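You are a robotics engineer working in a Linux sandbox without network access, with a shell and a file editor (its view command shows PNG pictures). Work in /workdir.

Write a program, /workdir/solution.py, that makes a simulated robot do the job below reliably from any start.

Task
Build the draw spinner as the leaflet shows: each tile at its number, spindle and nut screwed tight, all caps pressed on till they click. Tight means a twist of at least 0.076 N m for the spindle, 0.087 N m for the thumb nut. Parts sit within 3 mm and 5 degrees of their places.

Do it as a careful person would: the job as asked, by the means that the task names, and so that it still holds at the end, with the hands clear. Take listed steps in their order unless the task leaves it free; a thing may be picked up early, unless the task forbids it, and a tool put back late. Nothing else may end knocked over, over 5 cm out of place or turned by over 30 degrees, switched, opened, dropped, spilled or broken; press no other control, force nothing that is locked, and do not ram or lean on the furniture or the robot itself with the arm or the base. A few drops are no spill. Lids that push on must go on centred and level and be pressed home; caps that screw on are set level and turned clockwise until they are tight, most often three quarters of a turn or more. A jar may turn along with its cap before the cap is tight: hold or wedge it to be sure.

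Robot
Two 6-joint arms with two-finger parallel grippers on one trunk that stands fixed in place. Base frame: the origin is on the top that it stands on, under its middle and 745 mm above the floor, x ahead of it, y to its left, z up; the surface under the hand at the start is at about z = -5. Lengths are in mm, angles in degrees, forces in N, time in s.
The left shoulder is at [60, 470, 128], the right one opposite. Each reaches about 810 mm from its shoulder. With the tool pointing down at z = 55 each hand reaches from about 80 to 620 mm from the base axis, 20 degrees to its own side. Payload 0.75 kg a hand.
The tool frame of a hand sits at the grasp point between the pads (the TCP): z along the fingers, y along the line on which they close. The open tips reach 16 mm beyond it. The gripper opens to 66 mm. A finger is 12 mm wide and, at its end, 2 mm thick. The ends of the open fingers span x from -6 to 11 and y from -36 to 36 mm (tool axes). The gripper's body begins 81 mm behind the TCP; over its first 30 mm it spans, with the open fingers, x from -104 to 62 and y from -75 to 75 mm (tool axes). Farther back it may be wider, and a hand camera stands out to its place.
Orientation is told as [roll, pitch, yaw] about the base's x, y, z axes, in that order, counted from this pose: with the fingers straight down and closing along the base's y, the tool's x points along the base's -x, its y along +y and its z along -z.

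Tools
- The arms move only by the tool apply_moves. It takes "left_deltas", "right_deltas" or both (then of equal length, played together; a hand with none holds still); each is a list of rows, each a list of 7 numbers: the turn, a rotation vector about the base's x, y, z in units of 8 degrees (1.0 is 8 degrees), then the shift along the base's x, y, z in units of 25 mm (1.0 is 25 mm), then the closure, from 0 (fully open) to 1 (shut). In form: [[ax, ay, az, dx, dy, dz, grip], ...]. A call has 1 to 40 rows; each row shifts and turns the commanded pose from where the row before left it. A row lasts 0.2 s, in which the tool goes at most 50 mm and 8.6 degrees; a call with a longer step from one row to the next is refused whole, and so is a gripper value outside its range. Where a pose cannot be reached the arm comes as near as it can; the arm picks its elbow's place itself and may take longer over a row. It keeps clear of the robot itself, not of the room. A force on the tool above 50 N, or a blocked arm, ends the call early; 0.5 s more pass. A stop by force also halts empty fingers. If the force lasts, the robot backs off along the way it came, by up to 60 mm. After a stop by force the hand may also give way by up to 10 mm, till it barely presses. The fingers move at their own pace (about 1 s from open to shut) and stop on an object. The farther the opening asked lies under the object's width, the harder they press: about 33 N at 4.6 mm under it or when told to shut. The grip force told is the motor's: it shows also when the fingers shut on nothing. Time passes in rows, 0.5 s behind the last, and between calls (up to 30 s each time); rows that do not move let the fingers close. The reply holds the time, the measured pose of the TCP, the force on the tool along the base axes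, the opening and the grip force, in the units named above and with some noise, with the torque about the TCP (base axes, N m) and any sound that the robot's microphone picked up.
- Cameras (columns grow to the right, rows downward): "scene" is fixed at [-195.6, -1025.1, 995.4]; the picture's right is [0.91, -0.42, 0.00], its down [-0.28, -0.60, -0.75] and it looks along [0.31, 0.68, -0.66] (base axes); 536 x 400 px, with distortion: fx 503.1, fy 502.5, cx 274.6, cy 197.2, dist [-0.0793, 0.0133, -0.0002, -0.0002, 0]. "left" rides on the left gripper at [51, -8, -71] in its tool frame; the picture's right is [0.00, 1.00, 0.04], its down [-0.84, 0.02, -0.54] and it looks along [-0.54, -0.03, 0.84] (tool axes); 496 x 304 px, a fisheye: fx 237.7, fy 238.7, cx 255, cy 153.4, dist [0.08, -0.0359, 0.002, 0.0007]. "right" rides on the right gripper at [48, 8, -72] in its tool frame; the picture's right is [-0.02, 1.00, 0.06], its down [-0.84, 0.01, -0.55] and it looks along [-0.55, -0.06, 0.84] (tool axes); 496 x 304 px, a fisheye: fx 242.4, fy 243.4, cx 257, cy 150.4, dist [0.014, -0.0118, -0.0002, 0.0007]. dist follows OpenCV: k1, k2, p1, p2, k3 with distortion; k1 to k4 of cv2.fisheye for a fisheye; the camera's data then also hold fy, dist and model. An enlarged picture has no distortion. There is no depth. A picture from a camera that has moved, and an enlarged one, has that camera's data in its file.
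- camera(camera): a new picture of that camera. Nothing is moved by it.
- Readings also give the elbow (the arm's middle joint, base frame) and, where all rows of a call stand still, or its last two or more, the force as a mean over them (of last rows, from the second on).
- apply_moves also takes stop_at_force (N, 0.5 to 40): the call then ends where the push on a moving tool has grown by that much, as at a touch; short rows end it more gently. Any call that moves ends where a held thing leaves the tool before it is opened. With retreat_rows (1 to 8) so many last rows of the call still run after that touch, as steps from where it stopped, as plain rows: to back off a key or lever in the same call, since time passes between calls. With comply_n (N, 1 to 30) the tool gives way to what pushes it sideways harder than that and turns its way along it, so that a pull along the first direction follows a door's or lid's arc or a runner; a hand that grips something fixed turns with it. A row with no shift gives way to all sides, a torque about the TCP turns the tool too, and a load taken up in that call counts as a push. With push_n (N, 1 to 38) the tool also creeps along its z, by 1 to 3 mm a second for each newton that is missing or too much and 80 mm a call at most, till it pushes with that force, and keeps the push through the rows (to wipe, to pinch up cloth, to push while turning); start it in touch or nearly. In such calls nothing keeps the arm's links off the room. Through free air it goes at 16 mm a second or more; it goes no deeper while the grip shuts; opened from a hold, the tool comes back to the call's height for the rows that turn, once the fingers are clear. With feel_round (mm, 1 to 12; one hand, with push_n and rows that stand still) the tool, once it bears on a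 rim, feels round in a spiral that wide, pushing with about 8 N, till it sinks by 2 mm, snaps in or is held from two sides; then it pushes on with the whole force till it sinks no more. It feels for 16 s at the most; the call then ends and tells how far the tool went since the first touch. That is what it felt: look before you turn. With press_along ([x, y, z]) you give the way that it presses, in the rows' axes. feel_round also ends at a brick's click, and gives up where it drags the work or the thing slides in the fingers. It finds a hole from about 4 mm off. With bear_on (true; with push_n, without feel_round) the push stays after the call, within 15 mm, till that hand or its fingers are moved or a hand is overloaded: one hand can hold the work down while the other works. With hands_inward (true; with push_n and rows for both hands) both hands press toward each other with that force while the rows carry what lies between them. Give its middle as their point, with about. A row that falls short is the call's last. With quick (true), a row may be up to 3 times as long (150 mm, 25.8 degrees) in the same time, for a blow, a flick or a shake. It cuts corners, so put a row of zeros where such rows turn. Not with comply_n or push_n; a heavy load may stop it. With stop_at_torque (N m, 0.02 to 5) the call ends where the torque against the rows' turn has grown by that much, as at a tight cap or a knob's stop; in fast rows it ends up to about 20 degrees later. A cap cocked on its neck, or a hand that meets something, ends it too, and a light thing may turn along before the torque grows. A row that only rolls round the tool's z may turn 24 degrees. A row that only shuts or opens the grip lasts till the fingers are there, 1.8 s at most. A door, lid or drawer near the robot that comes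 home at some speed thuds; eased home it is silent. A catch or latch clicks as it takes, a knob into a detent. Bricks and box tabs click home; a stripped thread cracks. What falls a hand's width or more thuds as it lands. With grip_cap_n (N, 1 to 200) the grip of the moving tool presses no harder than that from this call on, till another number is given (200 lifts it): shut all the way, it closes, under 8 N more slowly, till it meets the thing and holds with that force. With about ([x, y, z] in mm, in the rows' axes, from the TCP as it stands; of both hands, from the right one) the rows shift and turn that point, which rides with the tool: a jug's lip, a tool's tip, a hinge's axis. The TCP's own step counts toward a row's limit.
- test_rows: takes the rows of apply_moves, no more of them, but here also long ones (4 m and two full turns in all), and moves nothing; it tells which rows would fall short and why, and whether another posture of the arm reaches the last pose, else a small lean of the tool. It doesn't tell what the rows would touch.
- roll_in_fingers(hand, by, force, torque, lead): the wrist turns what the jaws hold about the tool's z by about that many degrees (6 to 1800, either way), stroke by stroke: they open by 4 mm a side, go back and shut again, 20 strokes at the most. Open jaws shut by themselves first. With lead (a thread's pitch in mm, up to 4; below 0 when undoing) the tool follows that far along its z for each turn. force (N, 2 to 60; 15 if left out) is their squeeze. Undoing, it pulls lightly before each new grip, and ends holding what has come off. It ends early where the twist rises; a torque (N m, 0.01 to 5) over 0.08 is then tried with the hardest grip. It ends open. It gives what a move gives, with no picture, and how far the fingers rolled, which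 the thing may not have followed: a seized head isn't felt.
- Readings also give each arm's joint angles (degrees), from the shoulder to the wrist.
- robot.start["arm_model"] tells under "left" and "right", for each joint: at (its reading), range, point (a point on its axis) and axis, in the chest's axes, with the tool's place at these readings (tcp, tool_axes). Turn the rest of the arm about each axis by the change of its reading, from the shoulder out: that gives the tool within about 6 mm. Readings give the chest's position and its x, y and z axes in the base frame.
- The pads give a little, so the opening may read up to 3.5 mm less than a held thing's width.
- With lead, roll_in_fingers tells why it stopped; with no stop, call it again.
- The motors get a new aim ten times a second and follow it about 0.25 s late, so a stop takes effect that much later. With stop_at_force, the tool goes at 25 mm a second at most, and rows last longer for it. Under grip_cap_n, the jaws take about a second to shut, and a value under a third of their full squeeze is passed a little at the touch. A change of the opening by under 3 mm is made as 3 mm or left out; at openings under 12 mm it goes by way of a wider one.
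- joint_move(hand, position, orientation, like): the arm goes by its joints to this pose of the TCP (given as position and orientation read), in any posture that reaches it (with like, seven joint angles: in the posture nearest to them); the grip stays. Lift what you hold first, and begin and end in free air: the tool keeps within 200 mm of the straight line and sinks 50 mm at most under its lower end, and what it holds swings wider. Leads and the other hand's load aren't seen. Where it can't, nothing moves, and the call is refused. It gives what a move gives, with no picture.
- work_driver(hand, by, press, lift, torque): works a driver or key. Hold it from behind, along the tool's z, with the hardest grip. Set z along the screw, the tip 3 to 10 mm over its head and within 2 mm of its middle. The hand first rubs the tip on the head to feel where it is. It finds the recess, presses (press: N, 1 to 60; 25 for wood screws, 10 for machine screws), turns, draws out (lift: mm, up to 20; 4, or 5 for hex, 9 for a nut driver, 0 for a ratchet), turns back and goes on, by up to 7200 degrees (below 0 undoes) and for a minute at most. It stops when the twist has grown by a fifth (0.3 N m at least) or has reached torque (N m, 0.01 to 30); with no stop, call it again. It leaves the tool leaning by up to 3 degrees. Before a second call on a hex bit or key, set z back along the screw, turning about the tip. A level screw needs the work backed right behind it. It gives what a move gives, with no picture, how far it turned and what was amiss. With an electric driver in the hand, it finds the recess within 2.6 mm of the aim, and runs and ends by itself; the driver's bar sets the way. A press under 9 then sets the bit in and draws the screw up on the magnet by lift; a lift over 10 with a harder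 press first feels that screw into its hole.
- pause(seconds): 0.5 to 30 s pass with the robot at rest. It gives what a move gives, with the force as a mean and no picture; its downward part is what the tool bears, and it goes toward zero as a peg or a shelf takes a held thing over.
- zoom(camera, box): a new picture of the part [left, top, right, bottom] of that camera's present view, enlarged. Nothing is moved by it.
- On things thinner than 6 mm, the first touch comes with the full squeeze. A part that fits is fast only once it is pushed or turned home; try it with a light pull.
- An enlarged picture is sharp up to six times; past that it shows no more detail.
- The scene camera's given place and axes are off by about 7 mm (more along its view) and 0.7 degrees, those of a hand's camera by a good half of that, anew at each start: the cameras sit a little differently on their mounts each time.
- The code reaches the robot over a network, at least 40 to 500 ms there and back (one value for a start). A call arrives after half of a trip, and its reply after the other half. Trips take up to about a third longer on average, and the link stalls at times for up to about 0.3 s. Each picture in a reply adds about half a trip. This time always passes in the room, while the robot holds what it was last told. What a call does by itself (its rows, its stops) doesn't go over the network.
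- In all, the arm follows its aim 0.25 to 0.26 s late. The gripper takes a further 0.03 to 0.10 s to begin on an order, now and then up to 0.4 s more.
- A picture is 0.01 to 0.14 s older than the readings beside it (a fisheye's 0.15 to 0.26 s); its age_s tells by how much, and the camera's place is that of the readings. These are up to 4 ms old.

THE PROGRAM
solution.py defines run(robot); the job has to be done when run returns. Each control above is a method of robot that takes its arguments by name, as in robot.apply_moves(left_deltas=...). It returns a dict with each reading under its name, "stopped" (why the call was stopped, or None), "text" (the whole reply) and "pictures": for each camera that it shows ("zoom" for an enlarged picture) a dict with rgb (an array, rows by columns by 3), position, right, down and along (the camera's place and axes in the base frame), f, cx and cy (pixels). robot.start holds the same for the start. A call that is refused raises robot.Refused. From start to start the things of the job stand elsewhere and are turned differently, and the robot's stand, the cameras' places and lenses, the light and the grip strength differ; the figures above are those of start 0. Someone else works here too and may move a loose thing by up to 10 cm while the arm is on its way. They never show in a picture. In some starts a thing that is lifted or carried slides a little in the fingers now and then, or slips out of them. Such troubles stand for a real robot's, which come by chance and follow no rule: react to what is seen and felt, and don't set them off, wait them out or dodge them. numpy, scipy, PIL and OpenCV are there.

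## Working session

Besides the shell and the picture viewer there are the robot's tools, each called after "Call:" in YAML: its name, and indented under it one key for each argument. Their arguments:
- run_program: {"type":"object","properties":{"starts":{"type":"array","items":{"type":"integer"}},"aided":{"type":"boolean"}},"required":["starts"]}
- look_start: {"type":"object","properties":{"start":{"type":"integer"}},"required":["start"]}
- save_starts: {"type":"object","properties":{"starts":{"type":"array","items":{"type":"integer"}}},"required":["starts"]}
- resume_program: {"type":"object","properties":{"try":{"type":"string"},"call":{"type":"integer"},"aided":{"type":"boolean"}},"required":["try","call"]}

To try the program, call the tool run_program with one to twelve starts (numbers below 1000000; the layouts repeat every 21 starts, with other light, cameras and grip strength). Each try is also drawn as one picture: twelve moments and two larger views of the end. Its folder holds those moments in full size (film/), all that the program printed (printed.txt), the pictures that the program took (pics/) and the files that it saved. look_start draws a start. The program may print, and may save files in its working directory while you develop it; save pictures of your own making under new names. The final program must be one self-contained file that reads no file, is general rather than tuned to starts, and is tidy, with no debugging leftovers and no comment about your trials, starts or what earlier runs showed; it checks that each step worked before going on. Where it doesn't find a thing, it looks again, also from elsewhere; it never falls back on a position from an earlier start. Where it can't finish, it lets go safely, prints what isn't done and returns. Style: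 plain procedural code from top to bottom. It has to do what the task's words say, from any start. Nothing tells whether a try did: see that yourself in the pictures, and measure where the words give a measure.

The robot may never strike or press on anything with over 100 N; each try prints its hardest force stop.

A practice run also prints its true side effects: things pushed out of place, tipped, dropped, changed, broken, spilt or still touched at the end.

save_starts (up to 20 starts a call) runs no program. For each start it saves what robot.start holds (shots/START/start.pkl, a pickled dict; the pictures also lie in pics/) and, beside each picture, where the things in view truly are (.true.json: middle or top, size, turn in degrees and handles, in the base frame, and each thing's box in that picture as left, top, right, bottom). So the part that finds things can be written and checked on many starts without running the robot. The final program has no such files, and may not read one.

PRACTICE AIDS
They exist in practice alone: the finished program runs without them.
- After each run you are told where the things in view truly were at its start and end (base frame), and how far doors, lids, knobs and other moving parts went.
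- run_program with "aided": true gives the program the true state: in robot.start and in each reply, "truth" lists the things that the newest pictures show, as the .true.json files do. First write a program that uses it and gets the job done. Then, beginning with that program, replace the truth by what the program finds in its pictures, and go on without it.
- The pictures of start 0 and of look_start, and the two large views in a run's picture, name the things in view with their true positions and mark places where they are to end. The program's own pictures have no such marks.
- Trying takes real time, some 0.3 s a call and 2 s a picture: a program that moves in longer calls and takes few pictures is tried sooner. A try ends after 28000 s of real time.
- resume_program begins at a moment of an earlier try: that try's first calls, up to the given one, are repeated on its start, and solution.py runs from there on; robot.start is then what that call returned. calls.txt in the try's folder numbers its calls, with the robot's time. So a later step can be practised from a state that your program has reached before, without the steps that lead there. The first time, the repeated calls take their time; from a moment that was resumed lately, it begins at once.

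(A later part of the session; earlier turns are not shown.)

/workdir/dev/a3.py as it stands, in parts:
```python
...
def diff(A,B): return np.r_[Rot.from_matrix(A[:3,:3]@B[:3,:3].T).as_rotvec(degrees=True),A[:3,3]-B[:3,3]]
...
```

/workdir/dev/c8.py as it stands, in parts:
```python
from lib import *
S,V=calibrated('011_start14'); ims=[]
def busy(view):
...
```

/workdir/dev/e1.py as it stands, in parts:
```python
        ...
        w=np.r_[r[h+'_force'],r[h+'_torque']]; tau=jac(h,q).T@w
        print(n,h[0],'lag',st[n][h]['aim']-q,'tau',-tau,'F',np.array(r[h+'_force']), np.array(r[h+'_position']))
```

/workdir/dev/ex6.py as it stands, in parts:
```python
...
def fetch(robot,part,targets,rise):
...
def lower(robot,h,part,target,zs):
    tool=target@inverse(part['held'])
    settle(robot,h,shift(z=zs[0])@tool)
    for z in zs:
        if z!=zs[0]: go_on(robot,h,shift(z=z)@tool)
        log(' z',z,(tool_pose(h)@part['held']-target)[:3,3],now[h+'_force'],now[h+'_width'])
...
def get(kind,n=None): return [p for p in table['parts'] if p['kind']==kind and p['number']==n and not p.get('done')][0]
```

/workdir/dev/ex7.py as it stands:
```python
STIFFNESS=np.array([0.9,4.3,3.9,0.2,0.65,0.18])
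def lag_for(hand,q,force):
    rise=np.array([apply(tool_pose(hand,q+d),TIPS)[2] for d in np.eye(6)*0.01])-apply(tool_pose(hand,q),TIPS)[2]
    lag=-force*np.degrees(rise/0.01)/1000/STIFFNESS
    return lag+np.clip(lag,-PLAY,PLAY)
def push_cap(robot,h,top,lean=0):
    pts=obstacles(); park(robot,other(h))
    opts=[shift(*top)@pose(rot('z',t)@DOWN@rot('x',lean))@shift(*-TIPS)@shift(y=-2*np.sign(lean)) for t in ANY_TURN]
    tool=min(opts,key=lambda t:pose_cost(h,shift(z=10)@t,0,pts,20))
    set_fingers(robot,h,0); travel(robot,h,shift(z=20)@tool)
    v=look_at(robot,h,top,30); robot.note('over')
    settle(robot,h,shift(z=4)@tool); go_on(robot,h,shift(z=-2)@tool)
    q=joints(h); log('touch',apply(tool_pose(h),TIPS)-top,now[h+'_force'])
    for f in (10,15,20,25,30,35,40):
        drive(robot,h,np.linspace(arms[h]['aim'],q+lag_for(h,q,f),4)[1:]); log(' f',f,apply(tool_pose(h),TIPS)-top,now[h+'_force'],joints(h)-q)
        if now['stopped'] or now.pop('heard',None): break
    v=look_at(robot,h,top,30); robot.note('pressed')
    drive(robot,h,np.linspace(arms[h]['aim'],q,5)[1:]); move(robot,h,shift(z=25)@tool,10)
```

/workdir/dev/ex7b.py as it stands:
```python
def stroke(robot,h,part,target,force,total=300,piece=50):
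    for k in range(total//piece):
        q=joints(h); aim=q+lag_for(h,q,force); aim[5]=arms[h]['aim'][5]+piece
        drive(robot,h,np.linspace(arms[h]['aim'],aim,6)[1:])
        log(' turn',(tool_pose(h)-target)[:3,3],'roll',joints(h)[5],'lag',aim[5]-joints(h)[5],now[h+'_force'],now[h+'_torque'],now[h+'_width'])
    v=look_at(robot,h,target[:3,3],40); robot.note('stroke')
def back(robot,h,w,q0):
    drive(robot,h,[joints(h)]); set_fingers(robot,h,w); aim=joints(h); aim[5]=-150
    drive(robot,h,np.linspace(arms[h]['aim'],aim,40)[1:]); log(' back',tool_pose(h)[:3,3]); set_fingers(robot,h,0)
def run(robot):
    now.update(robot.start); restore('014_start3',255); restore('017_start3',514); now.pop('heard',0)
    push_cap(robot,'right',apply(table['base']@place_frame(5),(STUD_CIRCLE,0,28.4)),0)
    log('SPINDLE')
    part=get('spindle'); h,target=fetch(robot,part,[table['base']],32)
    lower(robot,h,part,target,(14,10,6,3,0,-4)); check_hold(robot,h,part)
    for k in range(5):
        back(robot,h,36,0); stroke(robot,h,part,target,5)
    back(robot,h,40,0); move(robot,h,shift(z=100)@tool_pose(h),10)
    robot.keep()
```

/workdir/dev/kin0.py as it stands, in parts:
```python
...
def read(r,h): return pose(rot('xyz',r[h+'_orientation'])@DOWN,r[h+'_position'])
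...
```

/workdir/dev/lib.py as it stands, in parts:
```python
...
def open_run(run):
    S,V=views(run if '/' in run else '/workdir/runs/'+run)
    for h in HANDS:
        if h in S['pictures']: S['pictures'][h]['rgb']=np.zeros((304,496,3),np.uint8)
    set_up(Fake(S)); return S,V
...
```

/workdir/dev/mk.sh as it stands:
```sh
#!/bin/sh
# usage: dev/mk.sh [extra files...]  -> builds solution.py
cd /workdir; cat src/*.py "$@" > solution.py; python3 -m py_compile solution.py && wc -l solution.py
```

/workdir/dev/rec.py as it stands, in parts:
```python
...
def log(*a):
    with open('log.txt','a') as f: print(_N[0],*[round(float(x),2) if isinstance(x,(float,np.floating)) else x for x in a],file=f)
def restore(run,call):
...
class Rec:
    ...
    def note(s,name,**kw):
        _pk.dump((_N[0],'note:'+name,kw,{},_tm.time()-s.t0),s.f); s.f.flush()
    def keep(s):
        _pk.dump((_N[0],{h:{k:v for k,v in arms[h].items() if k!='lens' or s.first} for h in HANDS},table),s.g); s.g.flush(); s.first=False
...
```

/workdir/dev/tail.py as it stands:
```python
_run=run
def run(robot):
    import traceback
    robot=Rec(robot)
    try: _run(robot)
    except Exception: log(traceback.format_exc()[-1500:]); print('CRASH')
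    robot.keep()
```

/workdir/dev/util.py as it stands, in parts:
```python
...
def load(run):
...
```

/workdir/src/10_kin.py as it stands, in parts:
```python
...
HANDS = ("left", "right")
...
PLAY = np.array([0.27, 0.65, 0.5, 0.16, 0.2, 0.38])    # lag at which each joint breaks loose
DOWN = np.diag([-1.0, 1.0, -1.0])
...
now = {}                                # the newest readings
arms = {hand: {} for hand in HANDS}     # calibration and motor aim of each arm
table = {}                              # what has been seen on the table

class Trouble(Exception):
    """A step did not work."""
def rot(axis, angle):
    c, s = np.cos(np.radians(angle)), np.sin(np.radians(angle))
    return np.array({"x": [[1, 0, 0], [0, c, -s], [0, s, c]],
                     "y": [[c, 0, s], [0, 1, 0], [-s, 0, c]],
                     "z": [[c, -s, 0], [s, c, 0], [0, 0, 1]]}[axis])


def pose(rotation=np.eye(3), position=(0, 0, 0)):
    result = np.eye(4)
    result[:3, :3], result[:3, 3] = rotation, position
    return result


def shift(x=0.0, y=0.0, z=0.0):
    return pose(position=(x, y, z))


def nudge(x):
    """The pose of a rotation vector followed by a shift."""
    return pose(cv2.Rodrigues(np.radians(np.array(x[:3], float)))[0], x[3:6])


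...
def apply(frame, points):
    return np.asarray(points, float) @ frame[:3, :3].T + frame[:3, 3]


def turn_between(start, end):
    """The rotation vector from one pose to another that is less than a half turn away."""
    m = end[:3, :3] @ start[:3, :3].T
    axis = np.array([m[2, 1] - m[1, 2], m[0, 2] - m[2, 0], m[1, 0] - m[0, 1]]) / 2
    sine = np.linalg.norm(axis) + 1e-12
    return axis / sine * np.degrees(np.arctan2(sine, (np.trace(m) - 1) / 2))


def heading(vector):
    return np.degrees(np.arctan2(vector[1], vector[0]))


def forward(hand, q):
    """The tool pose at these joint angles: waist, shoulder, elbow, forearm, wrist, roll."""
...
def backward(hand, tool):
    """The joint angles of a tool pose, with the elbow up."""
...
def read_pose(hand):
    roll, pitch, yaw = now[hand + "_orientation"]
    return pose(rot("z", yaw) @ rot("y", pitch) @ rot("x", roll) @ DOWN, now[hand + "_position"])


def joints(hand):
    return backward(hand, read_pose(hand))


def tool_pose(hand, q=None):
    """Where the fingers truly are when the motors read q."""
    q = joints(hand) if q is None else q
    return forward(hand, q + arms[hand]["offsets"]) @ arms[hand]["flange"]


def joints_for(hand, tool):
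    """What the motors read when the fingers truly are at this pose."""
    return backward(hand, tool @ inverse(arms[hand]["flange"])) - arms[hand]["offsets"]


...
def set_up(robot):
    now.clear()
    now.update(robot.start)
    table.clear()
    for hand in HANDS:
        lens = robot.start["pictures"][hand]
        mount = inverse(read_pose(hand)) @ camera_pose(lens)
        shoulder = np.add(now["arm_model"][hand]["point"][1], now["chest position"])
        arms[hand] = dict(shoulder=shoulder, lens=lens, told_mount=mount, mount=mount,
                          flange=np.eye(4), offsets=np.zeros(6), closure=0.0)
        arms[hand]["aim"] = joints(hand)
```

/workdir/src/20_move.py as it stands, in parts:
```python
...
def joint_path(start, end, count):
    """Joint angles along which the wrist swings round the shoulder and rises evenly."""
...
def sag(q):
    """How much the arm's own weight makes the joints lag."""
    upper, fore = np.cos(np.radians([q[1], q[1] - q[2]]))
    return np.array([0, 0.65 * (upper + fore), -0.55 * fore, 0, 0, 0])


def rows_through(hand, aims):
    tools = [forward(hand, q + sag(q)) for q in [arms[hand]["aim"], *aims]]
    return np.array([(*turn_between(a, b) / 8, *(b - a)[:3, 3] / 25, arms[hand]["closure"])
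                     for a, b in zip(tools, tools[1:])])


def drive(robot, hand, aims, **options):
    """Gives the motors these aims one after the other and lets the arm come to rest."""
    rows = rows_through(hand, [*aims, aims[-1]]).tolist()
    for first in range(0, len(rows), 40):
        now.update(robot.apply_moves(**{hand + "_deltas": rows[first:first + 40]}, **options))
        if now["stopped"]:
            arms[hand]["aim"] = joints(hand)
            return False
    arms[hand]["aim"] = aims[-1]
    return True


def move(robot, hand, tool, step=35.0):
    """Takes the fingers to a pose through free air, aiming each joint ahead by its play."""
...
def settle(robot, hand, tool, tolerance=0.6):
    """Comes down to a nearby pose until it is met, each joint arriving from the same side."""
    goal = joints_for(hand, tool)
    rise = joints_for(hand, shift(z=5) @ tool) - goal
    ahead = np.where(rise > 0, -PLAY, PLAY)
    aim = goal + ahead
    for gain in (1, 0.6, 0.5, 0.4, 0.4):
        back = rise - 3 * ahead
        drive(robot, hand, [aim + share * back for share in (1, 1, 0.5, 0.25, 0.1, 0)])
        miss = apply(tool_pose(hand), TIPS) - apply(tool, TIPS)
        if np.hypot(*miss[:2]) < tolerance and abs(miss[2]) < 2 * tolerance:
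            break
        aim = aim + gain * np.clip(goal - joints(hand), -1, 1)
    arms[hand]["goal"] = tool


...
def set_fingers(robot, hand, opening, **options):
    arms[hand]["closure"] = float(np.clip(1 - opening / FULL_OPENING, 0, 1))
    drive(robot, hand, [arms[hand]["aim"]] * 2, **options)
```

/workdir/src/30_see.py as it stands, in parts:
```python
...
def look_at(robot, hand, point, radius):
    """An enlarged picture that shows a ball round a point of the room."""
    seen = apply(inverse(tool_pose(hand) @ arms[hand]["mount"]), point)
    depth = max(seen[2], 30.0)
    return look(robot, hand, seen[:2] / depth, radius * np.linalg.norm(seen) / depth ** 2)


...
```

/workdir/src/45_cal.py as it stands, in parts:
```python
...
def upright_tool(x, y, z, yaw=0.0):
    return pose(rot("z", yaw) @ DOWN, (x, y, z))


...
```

```bash
cd /workdir && python3 - <<'E'
s=open('dev/ex7b.py').read()
s=s.replace("aim,6)[1:]","aim,8)[1:]")
s=s[:s.index('def run')]+'''def run(robot):
    now.update(robot.start); restore('014_start3',255); restore('018_start3',551); now.pop('heard',0)
    part=get('spindle'); h='right'; target=table['base']; log('start',(tool_pose(h)-target)[:3,3])
    for k in range(5):
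        back(robot,h,36,0); stroke(robot,h,part,target,5)
    back(robot,h,40,0); move(robot,h,shift(z=100)@tool_pose(h),10)
    robot.keep()
'''
open('dev/ex7b.py','w').write(s)
E
dev/mk.sh dev/rec.py dev/ex6.py dev/ex7.py dev/ex7b.py dev/tail.py
```

```text
1161 solution.py
```

Call:
resume_program:
  try: "018_start3"
  call: 551
  aided: true

```text
start 3: the program ran to its end; ended at 1028 s after 45 calls; force stops 0; side effects: spin spindle is still touched; picture: runs/019_start3/film.png
truly, at the start (base frame, mm): yellow team tile middle [256.0, 333.0, 1.0], turned -147.0 degrees; green team tile middle [386.0, 224.0, 1.0], turned 81.0 degrees; red team tile middle [513.0, 398.0, 1.0], turned 35.0 degrees; blue team tile middle [263.0, 437.0, 1.0], turned -48.0 degrees; purple team tile middle [493.0, 261.0, 1.0], turned 59.0 degrees; ball bearing middle [404.0, -249.0, -1.0], turned -15.0 degrees; spinner arrow middle [108.0, -283.0, 4.0], turned -166.0 degrees; white spacer middle [466.0, -171.0, -1.0], turned 174.0 degrees; brass stud cap middle [296.0, -129.0, 0.0], turned 170.0 degrees; brass stud cap middle [373.0, -196.0, 0.0], turned -94.0 degrees; brass stud cap middle [134.0, -133.0, 0.0], turned -26.0 degrees; brass stud cap middle [302.0, -311.0, 0.0], turned 161.0 degrees; brass stud cap middle [290.0, -196.0, 0.0], turned -52.0 degrees; spindle middle [418.0, -186.0, 38.0], turned -87.0 degrees; thumb nut middle [252.0, -259.0, 0.0], turned 64.0 degrees; green end cap middle [148.0, -335.0, 2.0], turned -157.0 degrees
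truly, at the end (base frame, mm): yellow team tile middle [285.0, 36.0, 26.0], turned -100.0 degrees; green team tile middle [341.0, 90.0, 26.0], turned -172.0 degrees; red team tile middle [409.0, 52.0, 26.0], turned 116.0 degrees; blue team tile middle [395.0, -25.0, 26.0], turned 44.0 degrees; purple team tile middle [318.0, -34.0, 26.0], turned -28.0 degrees; ball bearing middle [404.0, -249.0, -1.0], turned -15.0 degrees; spinner arrow middle [108.0, -283.0, 4.0], turned -166.0 degrees; white spacer middle [466.0, -171.0, -1.0], turned 174.0 degrees; brass stud cap middle [271.0, 38.0, 40.0], turned -31.0 degrees; brass stud cap middle [339.0, 103.0, 40.0], turned 62.0 degrees; brass stud cap middle [421.0, 59.0, 40.0], turned -18.0 degrees; brass stud cap middle [405.0, -34.0, 40.0], turned 96.0 degrees; brass stud cap middle [312.0, -47.0, 40.0], turned -65.0 degrees; spindle middle [349.0, 24.0, 67.0], turned 126.0 degrees; thumb nut middle [252.0, -259.0, 0.0], turned 64.0 degrees; green end cap middle [148.0, -335.0, 2.0], turned -157.0 degrees
CRASH
```

```bash
cd /workdir && cut -c1-250 runs/019_start3/log.txt
```

```text
551 start [-1.3 -0.  28.2]
554  back [348.3  21.6  44. ]
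556  turn [-1.5 -0.8 26.8] roll -100.0 lag -0.0 [4.7, 8.9, 6.2] [-0.29, -0.09, 0.11] 24.2
557  turn [-1.  -0.2 26.6] roll -49.89 lag -0.11 [3.4, 5.2, 3.6] [-0.01, -0.02, 0.16] 24.2
558  turn [-0.3 -0.3 26.3] roll 0.12 lag -0.12 [-5.9, -11.2, 1.5] [0.25, -0.24, 0.11] 24.2
559  turn [ 0.2 -0.7 26. ] roll 50.41 lag -0.41 [-2.4, -6.0, 5.0] [0.27, 0.03, 0.05] 24.2
560  turn [ 0.  -1.3 25.8] roll 100.01 lag -0.01 [2.5, 3.1, 5.9] [0.38, -0.16, 0.1] 24.2
561  turn [-0.4 -1.6 25.7] roll 150.1 lag -0.1 [-0.4, -3.4, 5.1] [0.17, -0.08, 0.12] 24.2
565  back [352.4  22.4  52. ]
567  turn [-0.2 -0.8 34.7] roll -99.89 lag -0.11 [-8.2, -16.0, 3.3] [0.42, -0.09, 0.11] 25.0
568  turn [-0.6 -1.  34.4] roll -49.77 lag -0.23 [7.8, 11.1, 11.0] [-0.27, 0.16, 0.11] 25.0
569  turn [-0.9 -0.9 34.1] roll -0.09 lag 0.09 [-4.7, -10.0, 4.3] [0.11, 0.13, 0.11] 25.0
570  turn [-1.2 -0.6 33.6] roll 49.91 lag 0.09 [2.4, 2.0, 6.9] [0.27, 0.16, 0.1] 24.8
571  turn [-0.7  0.1 33.2] roll 100.04 lag -0.04 [-4.3, -8.9, 3.1] [0.39, -0.11, 0.11] 25.0
572  turn [-0.4  0.4 32.8] roll 150.05 lag -0.05 [3.4, 4.3, 6.1] [-0.14, 0.14, 0.13] 25.0
576  back [350.9  25.7  57.9]
578  turn [ 1.7 -0.4 37.2] roll -99.74 lag -0.26 [6.6, 9.0, 12.7] [-0.23, 0.22, 0.16] 24.7
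579  turn [ 0.7 -1.7 37.2] roll -49.56 lag -0.44 [-8.8, -15.6, 6.3] [0.26, -0.21, 0.11] 24.7
580  turn [-0.9 -1.  36.3] roll 0.33 lag -0.33 [3.8, 4.7, 8.9] [0.03, 0.36, 0.17] 24.5
581  turn [-1.9  0.3 35.6] roll 50.23 lag -0.23 [-4.7, -9.0, 3.9] [0.64, -0.07, 0.07] 24.7
582  turn [-1.2  2.7 35.5] roll 100.24 lag -0.24 [-1.0, -0.7, 5.2] [0.05, 0.14, 0.17] 25.0
583  turn [ 0.5  3.2 34.6] roll 150.17 lag -0.17 [1.4, 0.3, 4.3] [-0.01, 0.2, 0.17] 24.7
587 ! apply_moves right hand out of reach, approached as far as the arm can: row 8 (row 8: the arm is stretched; short by 3.0 mm and 4.0 degrees)
587  back [350.8  24.6  52.1]
589  turn [ 0.1  2.  34.9] roll 142.44 lag -242.44 [4.2, 6.3, 5.8] [-0.07, 0.25, 0.11] 24.7
590 ! apply_moves right hand out of reach, approached as far as the arm can: row 5 (row 5: joint 6 at its end (1 is at the shoulder); short by 1.0 mm and 3.0 degrees)
590  turn [ 0.4  1.6 34.4] roll 175.14 lag -225.14 [5.7, 7.3, 6.8] [-0.02, 0.31, 0.12] 24.6
591 ! apply_moves right hand out of reach, approached as far as the arm can: row 1 (row 1: joint 6 at its end (1 is at the shoulder); short by 1.0 mm and 7.0 degrees)
591  turn [ 0.3  1.6 34.4] roll 175.23 lag -175.23 [6.5, 9.5, 6.6] [-0.09, 0.21, 0.1] 24.6
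592 ! apply_moves right hand out of reach, approached as far as the arm can: row 1 (row 1: joint 6 at its end (1 is at the shoulder); short by 1.0 mm and 7.0 degrees)
592  turn [ 0.3  1.6 34.4] roll 175.23 lag -125.23 [4.8, 8.5, 7.2] [0.0, 0.1, 0.0] 24.6
593 ! apply_moves right hand out of reach, approached as far as the arm can: row 1 (row 1: joint 6 at its end (1 is at the shoulder); short by 1.0 mm and 7.0 degrees)
593  turn [ 0.1  1.4 34.5] roll 175.22 lag -75.22 [5.9, 11.2, 7.7] [-0.13, 0.18, -0.04] 24.6
594 ! apply_moves right hand out of reach, approached as far as the arm can: row 1 (row 1: joint 6 at its end (1 is at the shoulder); short by 1.0 mm and 7.0 degrees)
594  turn [ 0.1  1.3 34.5] roll 175.21 lag -25.21 [3.4, 6.4, 6.2] [-0.11, 0.11, 0.06] 24.6
596 Traceback (most recent call last):
  File "solution.py", line 1159, in run
    try: _run(robot)
         ~~~~^^^^^^^
  File "solution.py", line 1152, in run
    back(robot,h,36,0); stroke(robot,h,part,target,5)
    ~~~~^^^^^^^^^^^^^^
  File "solution.py", line 1146, in back
    drive(robot,h,[joints(h)]); set_fingers(robot,h,w); aim=joints(h); aim[5]=-150
    ~~~~~^^^^^^^^^^^^^^^^^^^^^
  File "solution.py", line 173, in drive
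    now.update(robot.apply_moves(**{hand + "_deltas": rows[first:first + 40]}, **options))
               ~~~~~~~~~~~~~~~~~^^^^^^^^^^^^^^^^^^^^^^^^^^^^^^^^^^^^^^^^^^^^^^^^^^^^^^^^^
  File "solution.py", line 1066, in call
    r=fn(**kw); s._put(name,kw,r)
           ~~~~~~~~~~~~^^
Refused: row 1 steps farther than a row can; nothing moved
```

```bash
cd /workdir/dev && cat > e2.py <<'E'
from lib import *
import sys
def track(runs,h,x):
    out=[]; C=None
    for run,hi in runs:
        for n,name,kw,r,t in LL[run]:
            if n>hi: break
            if name=='start' and C is None:
                now.update(r); T=read_pose(h); C=T.copy(); C[:3,:3]=nudge(x)[:3,:3]@T[:3,:3]; C[:3,3]+=x[3:]; q0=joints(h); first=(T,C.copy())
            if name=='apply_moves' and h+'_deltas' in kw:
                qs=[backward(h,C)]
                for row in kw[h+'_deltas']:
                    C[:3,:3]=nudge(np.r_[np.array(row[:3])*8,0,0,0])[:3,:3]@C[:3,:3]; C[:3,3]+=np.array(row[3:6])*25; qs.append(backward(h,C))
                now.update(r); q=joints(h); out.append((n,qs[-1],q,q-q0,len(qs),np.array(qs))); q0=q
    return out,first
for run in ('014_start3','009_start0','009_start5'):
  open_run(run); LL={run:load(run)}
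  for h in HANDS:
    def res(x):
        o,_=track([(run,9999)],h,x); return np.concatenate([(c-sag(q)-q-PLAY*np.sign(d))*(abs(d)>3) for n,c,q,d,_,_ in o])
    s=least_squares(res,np.zeros(6),loss='soft_l1',f_scale=.2); _,f=track([(run,9999)],h,s.x)
    print(run,h,s.x,'cmd',f[1][:3,3],turn_between(pose(DOWN),f[1]),'rms',np.sqrt((s.fun.reshape(-1,6)**2).sum(0)/(s.fun.reshape(-1,6)!=0).sum(0)),'rms0',np.sqrt((res(np.zeros(6)).reshape(-1,6)**2).sum(0)/(s.fun.reshape(-1,6)!=0).sum(0)))
E
python3 e2.py
```

```text
014_start3 left [-1.15 -0.84  0.01  0.79 -1.08 10.03] cmd [339.09  97.42 218.73] [-0.04  0.05 -0.4 ] rms [0.18 0.33 0.38 0.23 0.3  0.19] rms0 [0.51 0.83 1.94 4.88 2.32 2.64]
014_start3 right [ 1.02 -0.96  0.06 -0.49  1.27  8.1 ] cmd [ 368.81 -192.03  218.2 ] [0.21 0.04 0.37] rms [0.14 0.34 0.45 0.31 0.4  0.25] rms0 [0.35 1.11 1.93 0.59 1.63 0.45]
009_start0 left [-1.63 -0.66  0.13  0.48  0.85 11.72] cmd [286.98  19.75 221.42] [-0.43  0.03 -0.38] rms [0.25 0.22 0.39  nan 0.27 0.22] rms0 [0.76 0.73 1.9   nan 2.15 0.87]
009_start0 right [ 0.26 -1.06 -0.02 -1.16  0.33  5.21] cmd [ 384.44 -388.07  276.21] [-0.04  0.14  0.08] rms [0.18 0.24 0.2   nan 0.17 0.26] rms0 [0.43 1.03 0.35  nan 0.47 0.55]
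009_start5 left [-1.32 -0.95  0.03 -0.27  0.25 11.4 ] cmd [341.63  84.25 217.2 ] [-0.21 -0.06 -0.38] rms [0.23 0.22 0.25  nan 0.28 0.29] rms0 [0.65 1.44 1.33  nan 1.52 0.66]
009_start5 right [ 0.59 -1.1   0.11  0.54  0.24  7.4 ] cmd [ 388.04 -243.06  214.7 ] [-0.12 -0.1   0.42] rms [0.25 0.25 0.28  nan 0.3  0.22] rms0 [0.57 1.08 0.64  nan 0.76 0.66]/workdir/dev/e2.py:22: RuntimeWarning: invalid value encountered in divide
  print(run,h,s.x,'cmd',f[1][:3,3],turn_between(pose(DOWN),f[1]),'rms',np.sqrt((s.fun.reshape(-1,6)**2).sum(0)/(s.fun.reshape(-1,6)!=0).sum(0)),'rms0',np.sqrt((res(np.zeros(6)).reshape(-1,6)**2).sum(0)/(s.fun.reshape(-1,6)!=0).sum(0)))
```

```bash
cd /workdir && python3 - <<'E'
s=open('src/20_move.py').read()
a=s.index("def drive"); 
s=s[:a]+'''def take_readings(reply):
    now.update(reply)
    if "heard" in reply:
        sounds.append(str(reply["heard"]))


def set_aim(robot, hand):
    """Gives the motors a known aim near where the hand is. The hand has to be in free air."""
    aim = joints(hand)
    tool = forward(hand, aim + sag(aim))
    m = tool[:3, :3] @ DOWN
    angles = [heading((m[2, 2], m[2, 1])), -np.degrees(np.arcsin(m[2, 0])), heading(m[:, 0])]
    take_readings(robot.joint_move(hand=hand, position=tool[:3, 3].tolist(), orientation=angles,
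                                   like=now[hand + "_joint angles"]))
    arms[hand].update(aim=aim, drift=np.zeros(6))


def drive(robot, hand, aims, **options):
    """Gives the motors these aims one after the other and lets the arm come to rest."""
    rows = rows_through(hand, [*aims, aims[-1]]).tolist()
    for first in range(0, len(rows), 40):
        take_readings(robot.apply_moves(**{hand + "_deltas": rows[first:first + 40]}, **options))
        if now["stopped"]:
            arms[hand]["aim"] = joints(hand) - sag(joints(hand))
            return False
    arms[hand]["aim"] = aims[-1]
    return True


def move(robot, hand, tool, step=35.0):
    """Takes the fingers to a pose through free air, aiming each joint ahead by its play."""
    arm, start, end = arms[hand], joints(hand), joints_for(hand, tool)
    for count in itertools.count(1):
        path = joint_path(start, end, count)
        aims = path[1:] + PLAY * np.clip(np.diff(path, axis=0) * count / 0.1, -1, 1) + arm["drift"]
        turns, shifts = np.linalg.norm(rows_through(hand, aims)[:, :6].reshape(-1, 2, 3), axis=2).T
        if turns.max() < 1.05 and shifts.max() < 1.95 and shifts.mean() < step / 25:
            break
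    if not drive(robot, hand, aims):
        raise Trouble(f"the {hand} arm was stopped: {now['stopped']}")
    arm["goal"] = tool
    arm["drift"] = np.clip(arm["drift"] + 0.6 * (end - joints(hand)) * (abs(end - start) > 0.5), -1, 1)


def settle(robot, hand, tool, tolerance=0.6):
    """Comes down to a nearby pose until it is met, each joint arriving from the same side."""
    goal = joints_for(hand, tool)
    rise = joints_for(hand, shift(z=5) @ tool) - goal
    ahead = np.where(rise > 0, -PLAY, PLAY)
    aim = goal + ahead + arms[hand]["drift"]
'''+s[s.index("    for gain in (1, 0.6"):]
open('src/20_move.py','w').write(s)
s=open('src/10_kin.py').read()
s=s.replace("table = {} ","sounds = []                             # all that the microphone has picked up\ntable = {} ")
s=s.replace('''        arms[hand]["aim"] = joints(hand)\n''','''        arms[hand].update(aim=joints(hand), drift=np.zeros(6))\n''')
open('src/10_kin.py','w').write(s)
E
cat > dev/ex7c.py <<'E'
def rise(robot,h,z):
    n=int(z/8); take_readings(robot.apply_moves(**{h+'_deltas':[[0,0,0,0,0,z/n/25,arms[h]['closure']]]*n}))
def screw(robot,h,part,target):
    for k in range(3):
        r=robot.roll_in_fingers(hand=h,by=1800,force=15,torque=0.15,lead=1.25); take_readings(r); log(' rolled',(tool_pose(h)-target)[:3,3],joints(h),now[h+'_width'],now[h+'_force'],now['time'],r['stopped'])
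        v=look_at(robot,h,target[:3,3],40); robot.note('stroke')
        if r['stopped']: break
    arms[h]['closure']=0.3; take_readings(robot.apply_moves(**{h+'_deltas':[[0,0,0,0,0,0,0.3]]*2})); log(' open',(tool_pose(h)-target)[:3,3],joints(h))
    rise(robot,h,110); log(' up',(tool_pose(h)-target)[:3,3],joints(h)); set_aim(robot,h); log(' aim',joints(h)-arms[h]['aim'])
def run(robot):
    now.update(robot.start); restore('014_start3',255); restore('018_start3',526); now.pop('heard',0); h='right'
    rise(robot,h,40); set_aim(robot,h); log(' aim',joints(h)-arms[h]['aim'],now['time']); set_aim(robot,'left')
    part=get('spindle'); h,target=fetch(robot,part,[table['base']],32)
    lower(robot,h,part,target,(14,8,4))
    screw(robot,h,part,target)
    robot.keep()
E
dev/mk.sh dev/rec.py dev/ex6.py dev/ex7.py dev/ex7c.py dev/tail.py
```

```text
1177 solution.py
```

Call:
resume_program:
  try: "018_start3"
  call: 526
  aided: true

```text
start 3: the program ran to its end; ended at 962 s after 29 calls; force stops 0; side effects: none; picture: runs/020_start3/film.png
truly, at the start (base frame, mm): yellow team tile middle [256.0, 333.0, 1.0], turned -147.0 degrees; green team tile middle [386.0, 224.0, 1.0], turned 81.0 degrees; red team tile middle [513.0, 398.0, 1.0], turned 35.0 degrees; blue team tile middle [263.0, 437.0, 1.0], turned -48.0 degrees; purple team tile middle [493.0, 261.0, 1.0], turned 59.0 degrees; ball bearing middle [404.0, -249.0, -1.0], turned -15.0 degrees; spinner arrow middle [108.0, -283.0, 4.0], turned -166.0 degrees; white spacer middle [466.0, -171.0, -1.0], turned 174.0 degrees; brass stud cap middle [296.0, -129.0, 0.0], turned 170.0 degrees; brass stud cap middle [373.0, -196.0, 0.0], turned -94.0 degrees; brass stud cap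 middle [134.0, -133.0, 0.0], turned -26.0 degrees; brass stud cap middle [302.0, -311.0, 0.0], turned 161.0 degrees; brass stud cap middle [290.0, -196.0, 0.0], turned -52.0 degrees; spindle middle [418.0, -186.0, 38.0], turned -87.0 degrees; thumb nut middle [252.0, -259.0, 0.0], turned 64.0 degrees; green end cap middle [148.0, -335.0, 2.0], turned -157.0 degrees
truly, at the end (base frame, mm): yellow team tile middle [286.0, 37.0, 26.0], turned -100.0 degrees; green team tile middle [342.0, 90.0, 26.0], turned -172.0 degrees; red team tile middle [410.0, 52.0, 26.0], turned 116.0 degrees; blue team tile middle [397.0, -24.0, 26.0], turned 44.0 degrees; purple team tile middle [319.0, -33.0, 26.0], turned -28.0 degrees; ball bearing middle [404.0, -249.0, -1.0], turned -15.0 degrees; spinner arrow middle [108.0, -283.0, 4.0], turned -166.0 degrees; white spacer middle [466.0, -171.0, -1.0], turned 174.0 degrees; brass stud cap middle [272.0, 38.0, 40.0], turned -31.0 degrees; brass stud cap middle [340.0, 103.0, 40.0], turned 62.0 degrees; brass stud cap middle [423.0, 59.0, 40.0], turned -18.0 degrees; brass stud cap middle [406.0, -34.0, 40.0], turned 96.0 degrees; brass stud cap middle [313.0, -46.0, 40.0], turned -65.0 degrees; spindle middle [351.0, 24.0, 70.0], turned 156.0 degrees; thumb nut middle [252.0, -259.0, 0.0], turned 64.0 degrees; green end cap middle [148.0, -335.0, 2.0], turned -157.0 degrees
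```

```bash
cd /workdir && cut -c1-450 runs/020_start3/log.txt
```

```text
528  aim [ 0.  -0.  -0.1 -0.1  0.   0. ] 893.8
529 PLAN spindle None right 128.62 0
532 close spindle [ 0.1  0.1  0.2  0.5 -0.4 -1.1] 0.52
536 at [ 0.  -0.2  0.1  0.3 -0.7  1.4]
538 shut 24.8 33.3 [-0.1  0.   0.   0.5 -0.9  0. ] 0.34 0.62
542 held 24.8 [ 0.1 -1.  -0.2  1.3  0.4 -2.8] 0.68 0.57
543 base [ 0.1  0.   0.1  0.4  0.  -0.5] [ 29  30 120  21  45 140]
548  z 14 [ 0.4 -0.5 12.1] [3.3, 3.7, 1.8] 24.8
549  z 8 [ 0.4 -0.1  8.7] [-0.6, -2.6, 0.8] 24.8
550  z 4 [0.5 0.  5.1] [2.0, 2.4, 1.2] 24.8
551 ! roll_in_fingers fingers rolled: 223.0 | strokes: 5 | stopped: the arm has no room for the strokes
551  rolled [-0.3 -1.7 27.9] [ 59.1  27.6  32.1   1.5  84.6 175.3] 25.7 [-0.7, 1.3, -0.3] 957.6 the arm has no room for the strokes
553  open [ 0.  -1.9 27.9] [ 59.1  27.6  32.1   1.4  84.6 175.3]
554 ! apply_moves right hand out of reach, approached as far as the arm can: row 8 (row 8: joint 6 at its end (1 is at the shoulder); short by 9.0 mm and 1.0 degrees)
554  up [-0.4 -2.2 90.9] [ 59.1  27.1  19.    1.4  97.  175.5]
555  aim [-0.  -0.1  0.9  0.2 -0.9 -0. ]
```

```bash
cd /workdir && cat > dev/ex7c.py <<'E'
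def roll_to(robot,h,angle,step,**o):
    aim=arms[h]['aim']; end=np.r_[aim[:5],angle]
    return drive(robot,h,np.linspace(aim,end,int(abs(angle-aim[5])/step)+2)[1:],**o)
def screw(robot,h,part,target,w,torques):
    rest=arms[h]['aim'].copy(); q=joints(h); down=joints_for(h,shift(z=-1)@tool_pose(h))-q; z0=tool_pose(h)[2,3]
    for k in range(14):
        sunk=z0-tool_pose(h)[2,3]
        drive(robot,h,[np.r_[(rest+(sunk-2)*down)[:5],arms[h]['aim'][5]]]); set_fingers(robot,h,w); roll_to(robot,h,-160,23); set_fingers(robot,h,0); a=(tool_pose(h)-target)[:3,3]
        drive(robot,h,[np.r_[(rest+(sunk+4)*down)[:5],arms[h]['aim'][5]]]); b=(tool_pose(h)-target)[:3,3]
        ok=roll_to(robot,h,160,12,stop_at_torque=torques[0])
        log(' stroke',a,b,(tool_pose(h)-target)[:3,3],'roll',joints(h)[5],now[h+'_force'],now[h+'_torque'],now[h+'_width'],now['time'])
        if not ok:
            v=look_at(robot,h,target[:3,3],60); robot.note('stroke'); torques=torques[1:]
            if not torques: break
    set_fingers(robot,h,50)
def run(robot):
    now.update(robot.start); restore('014_start3',255); restore('020_start3',550); h='right'
    screw(robot,h,get('spindle'),table['base'],38,[0.12,0.12,0.2,0.3,0.5])
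    robot.keep()
E
dev/mk.sh dev/rec.py dev/ex6.py dev/ex7.py dev/ex7c.py dev/tail.py
```

```text
1180 solution.py
```

Call:
resume_program:
  try: "020_start3"
  call: 550
  aided: true

```text
start 3: the program ran to its end; ended at 1159 s after 89 calls; force stops 0; side effects: none; picture: runs/021_start3/film.png
truly, at the start (base frame, mm): yellow team tile middle [256.0, 333.0, 1.0], turned -147.0 degrees; green team tile middle [386.0, 224.0, 1.0], turned 81.0 degrees; red team tile middle [513.0, 398.0, 1.0], turned 35.0 degrees; blue team tile middle [263.0, 437.0, 1.0], turned -48.0 degrees; purple team tile middle [493.0, 261.0, 1.0], turned 59.0 degrees; ball bearing middle [404.0, -249.0, -1.0], turned -15.0 degrees; spinner arrow middle [108.0, -283.0, 4.0], turned -166.0 degrees; white spacer middle [466.0, -171.0, -1.0], turned 174.0 degrees; brass stud cap middle [296.0, -129.0, 0.0], turned 170.0 degrees; brass stud cap middle [373.0, -196.0, 0.0], turned -94.0 degrees; brass stud cap middle [134.0, -133.0, 0.0], turned -26.0 degrees; brass stud cap middle [302.0, -311.0, 0.0], turned 161.0 degrees; brass stud cap middle [290.0, -196.0, 0.0], turned -52.0 degrees; spindle middle [418.0, -186.0, 38.0], turned -87.0 degrees; thumb nut middle [252.0, -259.0, 0.0], turned 64.0 degrees; green end cap middle [148.0, -335.0, 2.0], turned -157.0 degrees
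truly, at the end (base frame, mm): yellow team tile middle [288.0, 42.0, 26.0], turned -100.0 degrees; green team tile middle [343.0, 96.0, 26.0], turned -172.0 degrees; red team tile middle [412.0, 59.0, 26.0], turned 116.0 degrees; blue team tile middle [398.0, -17.0, 26.0], turned 43.0 degrees; purple team tile middle [322.0, -27.0, 26.0], turned -28.0 degrees; ball bearing middle [404.0, -249.0, -1.0], turned -15.0 degrees; spinner arrow middle [108.0, -283.0, 4.0], turned -166.0 degrees; white spacer middle [466.0, -171.0, -1.0], turned 174.0 degrees; brass stud cap middle [274.0, 45.0, 40.0], turned -31.0 degrees; brass stud cap middle [342.0, 110.0, 40.0], turned 62.0 degrees; brass stud cap middle [425.0, 65.0, 40.0], turned -18.0 degrees; brass stud cap middle [408.0, -27.0, 40.0], turned 96.0 degrees; brass stud cap middle [315.0, -40.0, 40.0], turned -66.0 degrees; spindle middle [352.0, 31.0, 63.0], turned 6.0 degrees; thumb nut middle [252.0, -259.0, 0.0], turned 64.0 degrees; green end cap middle [148.0, -335.0, 2.0], turned -157.0 degrees
```

```bash
cd /workdir && cut -c1-450 runs/021_start3/log.txt
```

```text
556  stroke [-0.4 -1.4 25.3] [-0.4 -1.4 25.2] [ 0.1 -1.5 24. ] roll 159.61 [3.3, 3.5, 5.9] [-0.06, -0.24, 0.12] 24.1 945.2
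562  stroke [-0.7 -1.9 20.9] [-0.7 -1.9 20.8] [ 0.  -1.6 19.8] roll 159.68 [1.0, -0.1, 3.5] [-0.03, -0.13, 0.13] 24.1 964.6
568  stroke [-1.5 -2.1 19.5] [-1.5 -2.1 19.4] [ 0.2 -2.6 18.2] roll 159.49 [0.5, 0.0, 5.3] [-0.05, -0.23, 0.14] 24.2 983.0
574 ! apply_moves stopped in row 3 (right hand): the torque grew by the amount asked; the commanded pose is now the measured one
574  stroke [-0.8 -1.6 16.1] [-0.8 -1.6 16. ] [-1.1 -1.  16.1] roll -132.22 [-3.8, -6.9, -1.7] [0.37, -0.01, -0.13] 24.6 993.5
581  stroke [ 1.6 -0.1 24.4] [ 1.6 -0.2 24.3] [ 0.4  1.1 22.6] roll 158.72 [9.2, 14.6, 5.0] [-0.24, 0.04, 0.12] 25.1 1010.2
587  stroke [ 1.  -2.  27.8] [ 1.  -1.9 27.8] [ 0.3  1.2 27. ] roll 158.75 [6.9, 11.1, 2.8] [-0.08, 0.29, 0.12] 24.8 1028.8
593  stroke [ 1.2 -2.  29.4] [ 1.2 -2.  29.4] [ 1.2  2.8 28.9] roll 158.88 [12.2, 19.2, 1.4] [-0.12, 0.05, 0.13] 24.2 1047.1
599  stroke [ 2.  -1.7 31.5] [ 1.9 -1.8 31.5] [ 2.1  4.4 30.9] roll 159.2 [7.1, 12.0, 0.0] [0.01, 0.09, 0.17] 23.6 1066.1
605 ! apply_moves stopped in row 3 (right hand): the held thing left the tool; the commanded pose is now the measured one
605  stroke [ 2.2 -2.8 37.1] [ 3.2 -2.2 37. ] [10.3 -3.6 37.2] roll -135.79 [-9.8, -16.8, -0.4] [0.59, -0.38, 0.01] 3.2 1076.8
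612 ! apply_moves stopped in row 4 (right hand): the held thing left the tool; the commanded pose is now the measured one
612  stroke [ 0.6 -0.7 45.2] [ 0.7 -0.5 45.2] [11.9 -6.9 42.2] roll -124.98 [-2.1, -1.9, -0.8] [0.13, -0.01, 0.0] 0.0 1086.6
619  stroke [-0.6 -1.6 51. ] [-0.3 -1.4 51. ] [-3.2 11.  49.7] roll 159.03 [13.3, 26.8, 3.5] [-0.54, 0.29, 0.21] 0.0 1103.6
625  stroke [ 5.6 -4.4 52.1] [ 5.5 -4.5 52.1] [ 3.9 -5.4 53.3] roll 159.1 [9.7, 12.5, 7.2] [-0.3, 0.09, 0.21] 10.0 1123.4
631  stroke [ 2.6 -4.1 64.3] [ 2.7 -4.  64.2] [ 5.2  1.3 62.9] roll 159.05 [11.6, 15.4, 6.4] [-0.12, -0.1, 0.17] 9.4 1143.0
637 ! apply_moves stopped in row 10 (right hand): the held thing left the tool; the commanded pose is now the measured one
637  stroke [ 4.3 -5.  69.1] [ 4.3 -5.  69. ] [  7.7 -10.9  70.6] roll -45.15 [-9.2, -14.3, -3.9] [0.11, 0.0, 0.04] 0.0 1156.8
```

```bash
cd /workdir/dev && cat > e3.py <<'E'
from lib import *
K=np.array([0.9,4.3,3.9,0.2,0.65,0.18])
def track(L,h,x):
    out=[]; C=None
    for n,name,kw,r,t in L:
        if name=='start':
            now.update(r); T=read_pose(h); C=T.copy(); C[:3,:3]=nudge(x)[:3,:3]@T[:3,:3]; C[:3,3]+=x[3:]; q0=joints(h)
        if name=='apply_moves' and h+'_deltas' in kw:
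            if r['stopped'] or 'out of reach' in r['text']: break
            qs=[backward(h,C)]
            for row in kw[h+'_deltas']:
                C[:3,:3]=nudge(np.r_[np.array(row[:3])*8,0,0,0])[:3,:3]@C[:3,:3]; C[:3,3]+=np.array(row[3:6])*25; qs.append(backward(h,C))
            now.update(r); q=joints(h); qs=np.array(qs)
            if len(qs)>4:
                d=qs[-1]-qs[max(len(qs)-5,1)]; ok=(abs(d)>0.8)&(np.sign(qs[-1]-qs[-3])==np.sign(d))&(q-q0)*d.__gt__(0).astype(bool).__or__(True).__and__(True).astype(bool) .__and__(True) if 0 else (abs(d)>0.8)&(np.sign(qs[-1]-qs[-3])==np.sign(d))&(abs(q-q0)>1)
                if r[h+'_position'][2]>60: out.append((qs[-1]-q,q,np.sign(d)*ok,d,n))
            q0=q
    return out
def feats(h,q):
    def pts(q):
        T=forward(h,q); up=rot('z',q[0])@rot('y',-q[1]); fo=up@rot('y',q[2])
        return np.array([up[2,0],up[2,2],fo[2,0],T[2,2],T[2,0],T[2,1]])
    return np.array([(pts(q+d)-pts(q))/np.radians(.01) for d in np.eye(6)*.01])/K[:,None]
D=[]
for run in ['014_start3']+['009_start%d'%k for k in range(12)]+['012_start3','013_start3','012_start11','013_start11','011_start13','011_start14']:
    open_run(run); L=load(run)
    for h in HANDS:
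        o=track(L,h,np.array([0,-1,0,0,0,8.])); oo=[track(L,h,np.array([0,-1,0,0,0,8.])+d) for d in np.eye(6)*.1]
        for k,(lag,q,s,d,n) in enumerate(o):
            J=np.array([(p[k][0]-lag)/.1 for p in oo]).T; F=feats(h,q)
            for j in range(6):
                if s[j]: D.append((run+h,j,lag[j],s[j],F[j],J[j],d[j],n))
pickle.dump(D,open('out/lags.pkl','wb'))
ids=sorted({d[0] for d in D})
for use in ([0,2],[0,1,2,3],[0,1,2,3,4,5]):
    A=np.zeros((len(D),6+6+6*len(ids))); y=np.array([d[2] for d in D]); js=np.array([d[1] for d in D])
    for i,d in enumerate(D):
        A[i,d[1]]=d[3]; A[i,6+np.array(use)]=d[4][use]; k=12+6*ids.index(d[0]); A[i,k:k+6]=-d[5]
    w=np.ones(len(y))
    for it in range(5):
        x=np.linalg.lstsq(np.vstack([A*w[:,None],np.eye(A.shape[1])*.003]),np.r_[y*w,np.zeros(A.shape[1])],rcond=None)[0]; r=y-A@x; w=1/np.sqrt(1+(r/.3)**2)
    print(x[:12],'rms',np.array([np.median(abs(r[js==j]))*1.48 for j in range(6)]),np.bincount(js))
E
time python3 e3.py
```

```text
[ 0.28  0.55  0.56  0.16  0.12  0.41  3.23  0.    2.31 -0.   -0.    0.  ] rms [0.18 0.22 0.26 0.19 0.21 0.2 ] [435 430 475  68 356 486]
[ 0.28  0.55  0.55  0.15  0.12  0.41  3.21 -0.24  2.2   0.01 -0.    0.  ] rms [0.18 0.22 0.26 0.19 0.22 0.2 ] [435 430 475  68 356 486]
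[ 0.28  0.54  0.55  0.18  0.12  0.41  3.22 -0.32  2.11 -0.18 -0.03  0.  ] rms [0.18 0.22 0.26 0.16 0.22 0.2 ] [435 430 475  68 356 486]
real	0m4.012s
user	0m4.360s
sys	0m0.100s
```

```bash
cd /workdir/dev && cat >> e3.py <<'E'
sp=np.array([abs(d[6]) for d in D]); sg=np.array([d[3] for d in D]); who=np.array([d[0] for d in D])
for j in range(6):
    print(j,[ (round(float(np.mean((r*sg)[m])),2),round(float(np.std((r*sg)[m])),2),int(m.sum())) for a,b in ((0,2),(2,5),(5,10),(10,20),(20,99)) for m in [(js==j)&(sp>a)&(sp<=b)] if m.sum()>3])
for i in ids[:14]: print(i,np.array([np.mean((r*sg)[(js==j)&(who==i)]) for j in (0,1,2,4,5)]),np.array([np.std((r*sg)[(js==j)&(who==i)]) for j in (0,1,2,4,5)]))
for d,e in zip(D,r):
    if d[0]=='014_start3left' and d[1]==0: print(d[7],round(d[6],1),round(d[2],2),round(e,2),end=' | ')
E
python3 e3.py
```

```text
[ 0.28  0.55  0.56  0.16  0.12  0.41  3.23  0.    2.31 -0.   -0.    0.  ] rms [0.18 0.22 0.26 0.19 0.21 0.2 ] [435 430 475  68 356 486]
[ 0.28  0.55  0.55  0.15  0.12  0.41  3.21 -0.24  2.2   0.01 -0.    0.  ] rms [0.18 0.22 0.26 0.19 0.22 0.2 ] [435 430 475  68 356 486]
[ 0.28  0.54  0.55  0.18  0.12  0.41  3.22 -0.32  2.11 -0.18 -0.03  0.  ] rms [0.18 0.22 0.26 0.16 0.22 0.2 ] [435 430 475  68 356 486]
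0 [(0.03, 0.15, 49), (0.04, 0.18, 152), (0.02, 0.19, 81), (-0.07, 0.19, 104), (0.04, 0.32, 49)]
1 [(-0.04, 0.24, 83), (-0.08, 0.28, 84), (-0.02, 0.23, 75), (0.05, 0.22, 139), (0.03, 0.37, 49)]
2 [(-0.12, 0.33, 101), (-0.02, 0.3, 82), (-0.09, 0.39, 84), (0.07, 0.32, 106), (0.11, 0.43, 102)]
3 [(-0.01, 0.15, 65)]
4 [(-0.02, 0.28, 108), (-0.05, 0.25, 101), (0.04, 0.26, 112), (0.06, 0.26, 33)]
5 [(-0.13, 0.22, 6), (-0.12, 0.26, 30), (-0.13, 0.22, 38), (-0.04, 0.19, 129), (0.05, 0.22, 283)]
009_start0left [-0.12  0.15 -0.04 -0.16  0.01] [0.18 0.2  0.51 0.24 0.24]
009_start0right [ 0.   -0.    0.08  0.11  0.09] [0.17 0.17 0.17 0.1  0.22]
009_start10left [-0.1   0.01  0.02 -0.08  0.15] [0.19 0.2  0.28 0.17 0.28]
009_start10right [ 0.02 -0.06  0.14  0.03  0.05] [0.16 0.2  0.26 0.29 0.14]
009_start11left [ 0.02  0.02 -0.07 -0.01 -0.02] [0.28 0.2  0.36 0.11 0.27]
009_start11right [-0.1  -0.03  0.04 -0.03  0.05] [0.18 0.19 0.27 0.18 0.16]
009_start1left [-0.06  0.02 -0.01  0.03 -0.01] [0.19 0.13 0.25 0.16 0.23]
009_start1right [-0.14  0.07  0.17  0.14  0.07] [0.21 0.22 0.26 0.19 0.23]
009_start2left [ 0.17 -0.1  -0.08 -0.12  0.12] [0.27 0.17 0.17 0.22 0.33]
009_start2right [ 0.15 -0.04 -0.06  0.02  0.09] [0.26 0.15 0.16 0.1  0.2 ]
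009_start3left [ 0.01  0.04  0.09 -0.04  0.02] [0.2  0.2  0.15 0.25 0.21]
009_start3right [0.07 0.02 0.07 0.08 0.09] [0.11 0.23 0.27 0.17 0.15]
009_start4left [ 0.   -0.1  -0.04 -0.01  0.08] [0.08 0.19 0.23 0.24 0.19]
009_start4right [-0.01 -0.11 -0.09  0.   -0.05] [0.14 0.17 0.31 0.21 0.2 ]
2 11.8 -0.6 -0.15 | 17 8.3 -0.05 0.1 | 20 -11.6 -0.57 0.16 | 23 2.3 -0.53 0.09 | 26 -24.3 -1.39 -0.23 | 29 9.7 -0.18 -0.04 | 36 2.8 0.18 0.12 | 38 -3.7 -0.03 -0.03 | 42 1.8 0.6 0.04 | 44 6.6 -0.59 -0.18 | 85 -9.1 -0.43 0.23 | 101 11.0 -0.21 -0.3 | 112 -3.0 -0.5 0.1 | 129 6.6 0.6 -0.14 | 141 -11.1 -0.23 0.46 | 159 9.7 -0.16 0.16 | 170 -13.7 -0.49 0.17 | 176 12.6 -0.31 0.14 | 219 -14.1 0.12 -0.03 | 225 12.4 -0.53 -0.13 | 
```

```bash
cd /workdir && cat > dev/ex7c.py <<'E'
def roll_to(robot,h,angle,step,**o):
    aim=arms[h]['aim']; end=np.r_[aim[:5],angle]
    return drive(robot,h,np.linspace(aim,end,int(abs(angle-aim[5])/step)+2)[1:],**o)
def spin_truth(robot,name):
    r=robot.camera(camera='scene'); return [(t['centre'],t['yaw'],t['tilt']) for t in r.get('truth',[]) if t['name']==name]
def screw(robot,h,part,spot,w,n):
    for k in range(n):
        set_fingers(robot,h,w); roll_to(robot,h,-160,23); a=tool_pose(h)[:3,3]-spot
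        goal=upright_tool(*(spot-[0,0,min(1.1*k,7)]),heading(-tool_pose(h)[:,0])); miss=(tool_pose(h)-goal)[:3,3]
        if np.hypot(*miss[:2])>1.2 or abs(miss[2])>2: settle(robot,h,goal,0.9)
        set_fingers(robot,h,0); b=tool_pose(h)[:3,3]-spot; tq=[]
        for ang in (-80,0,80,160) if k>4 else (160,):
            roll_to(robot,h,ang,12); tq.append((now[h+'_torque'][2],round(ang-joints(h)[5],2)))
        log(' stroke',a,b,tool_pose(h)[:3,3]-spot,[(x,float(y)) for x,y in tq],now[h+'_force'],now[h+'_width'],now['time'],spin_truth(robot,part['kind']))
def run(robot):
    now.update(robot.start); restore('014_start3',255); restore('020_start3',550); h='right'
    screw(robot,h,get('spindle'),apply(table['base'],(0.4,0,7+8+16)),40,8)
    set_fingers(robot,h,40); roll_to(robot,h,-100,23)
    for tq in (0.15,0.25):
        r=robot.roll_in_fingers(hand=h,by=180,force=15,torque=tq,lead=1.25); take_readings(r); log(' rolled',tool_pose(h)[:3,3],joints(h),now[h+'_width'],now['time'],spin_truth(robot,'spindle'))
    robot.keep()
E
dev/mk.sh dev/rec.py dev/ex6.py dev/ex7.py dev/ex7c.py dev/tail.py
```

```text
1182 solution.py
```

Call:
resume_program:
  try: "020_start3"
  call: 550
  aided: true

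```text
start 3: the program ran to its end; ended at 1117 s after 83 calls; force stops 0; side effects: spin spindle is still touched; picture: runs/022_start3/film.png
truly, at the start (base frame, mm): yellow team tile middle [256.0, 333.0, 1.0], turned -147.0 degrees; green team tile middle [386.0, 224.0, 1.0], turned 81.0 degrees; red team tile middle [513.0, 398.0, 1.0], turned 35.0 degrees; blue team tile middle [263.0, 437.0, 1.0], turned -48.0 degrees; purple team tile middle [493.0, 261.0, 1.0], turned 59.0 degrees; ball bearing middle [404.0, -249.0, -1.0], turned -15.0 degrees; spinner arrow middle [108.0, -283.0, 4.0], turned -166.0 degrees; white spacer middle [466.0, -171.0, -1.0], turned 174.0 degrees; brass stud cap middle [296.0, -129.0, 0.0], turned 170.0 degrees; brass stud cap middle [373.0, -196.0, 0.0], turned -94.0 degrees; brass stud cap middle [134.0, -133.0, 0.0], turned -26.0 degrees; brass stud cap middle [302.0, -311.0, 0.0], turned 161.0 degrees; brass stud cap middle [290.0, -196.0, 0.0], turned -52.0 degrees; spindle middle [418.0, -186.0, 38.0], turned -87.0 degrees; thumb nut middle [252.0, -259.0, 0.0], turned 64.0 degrees; green end cap middle [148.0, -335.0, 2.0], turned -157.0 degrees
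truly, at the end (base frame, mm): yellow team tile middle [341.0, 89.0, 26.0], turned -169.0 degrees; green team tile middle [414.0, 58.0, 26.0], turned 122.0 degrees; red team tile middle [409.0, -19.0, 26.0], turned 50.0 degrees; blue team tile middle [334.0, -38.0, 26.0], turned -23.0 degrees; purple team tile middle [291.0, 28.0, 26.0], turned -97.0 degrees; ball bearing middle [404.0, -249.0, -1.0], turned -15.0 degrees; spinner arrow middle [108.0, -283.0, 4.0], turned -166.0 degrees; white spacer middle [466.0, -171.0, -1.0], turned 174.0 degrees; brass stud cap middle [339.0, 102.0, 40.0], turned -97.0 degrees; brass stud cap middle [426.0, 66.0, 40.0], turned -3.0 degrees; brass stud cap middle [419.0, -28.0, 40.0], turned -84.0 degrees; brass stud cap middle [328.0, -50.0, 40.0], turned 30.0 degrees; brass stud cap middle [278.0, 30.0, 40.0], turned -131.0 degrees; spindle middle [358.0, 24.0, 64.0], turned -110.0 degrees; thumb nut middle [252.0, -259.0, 0.0], turned 64.0 degrees; green end cap middle [148.0, -335.0, 2.0], turned -157.0 degrees
```

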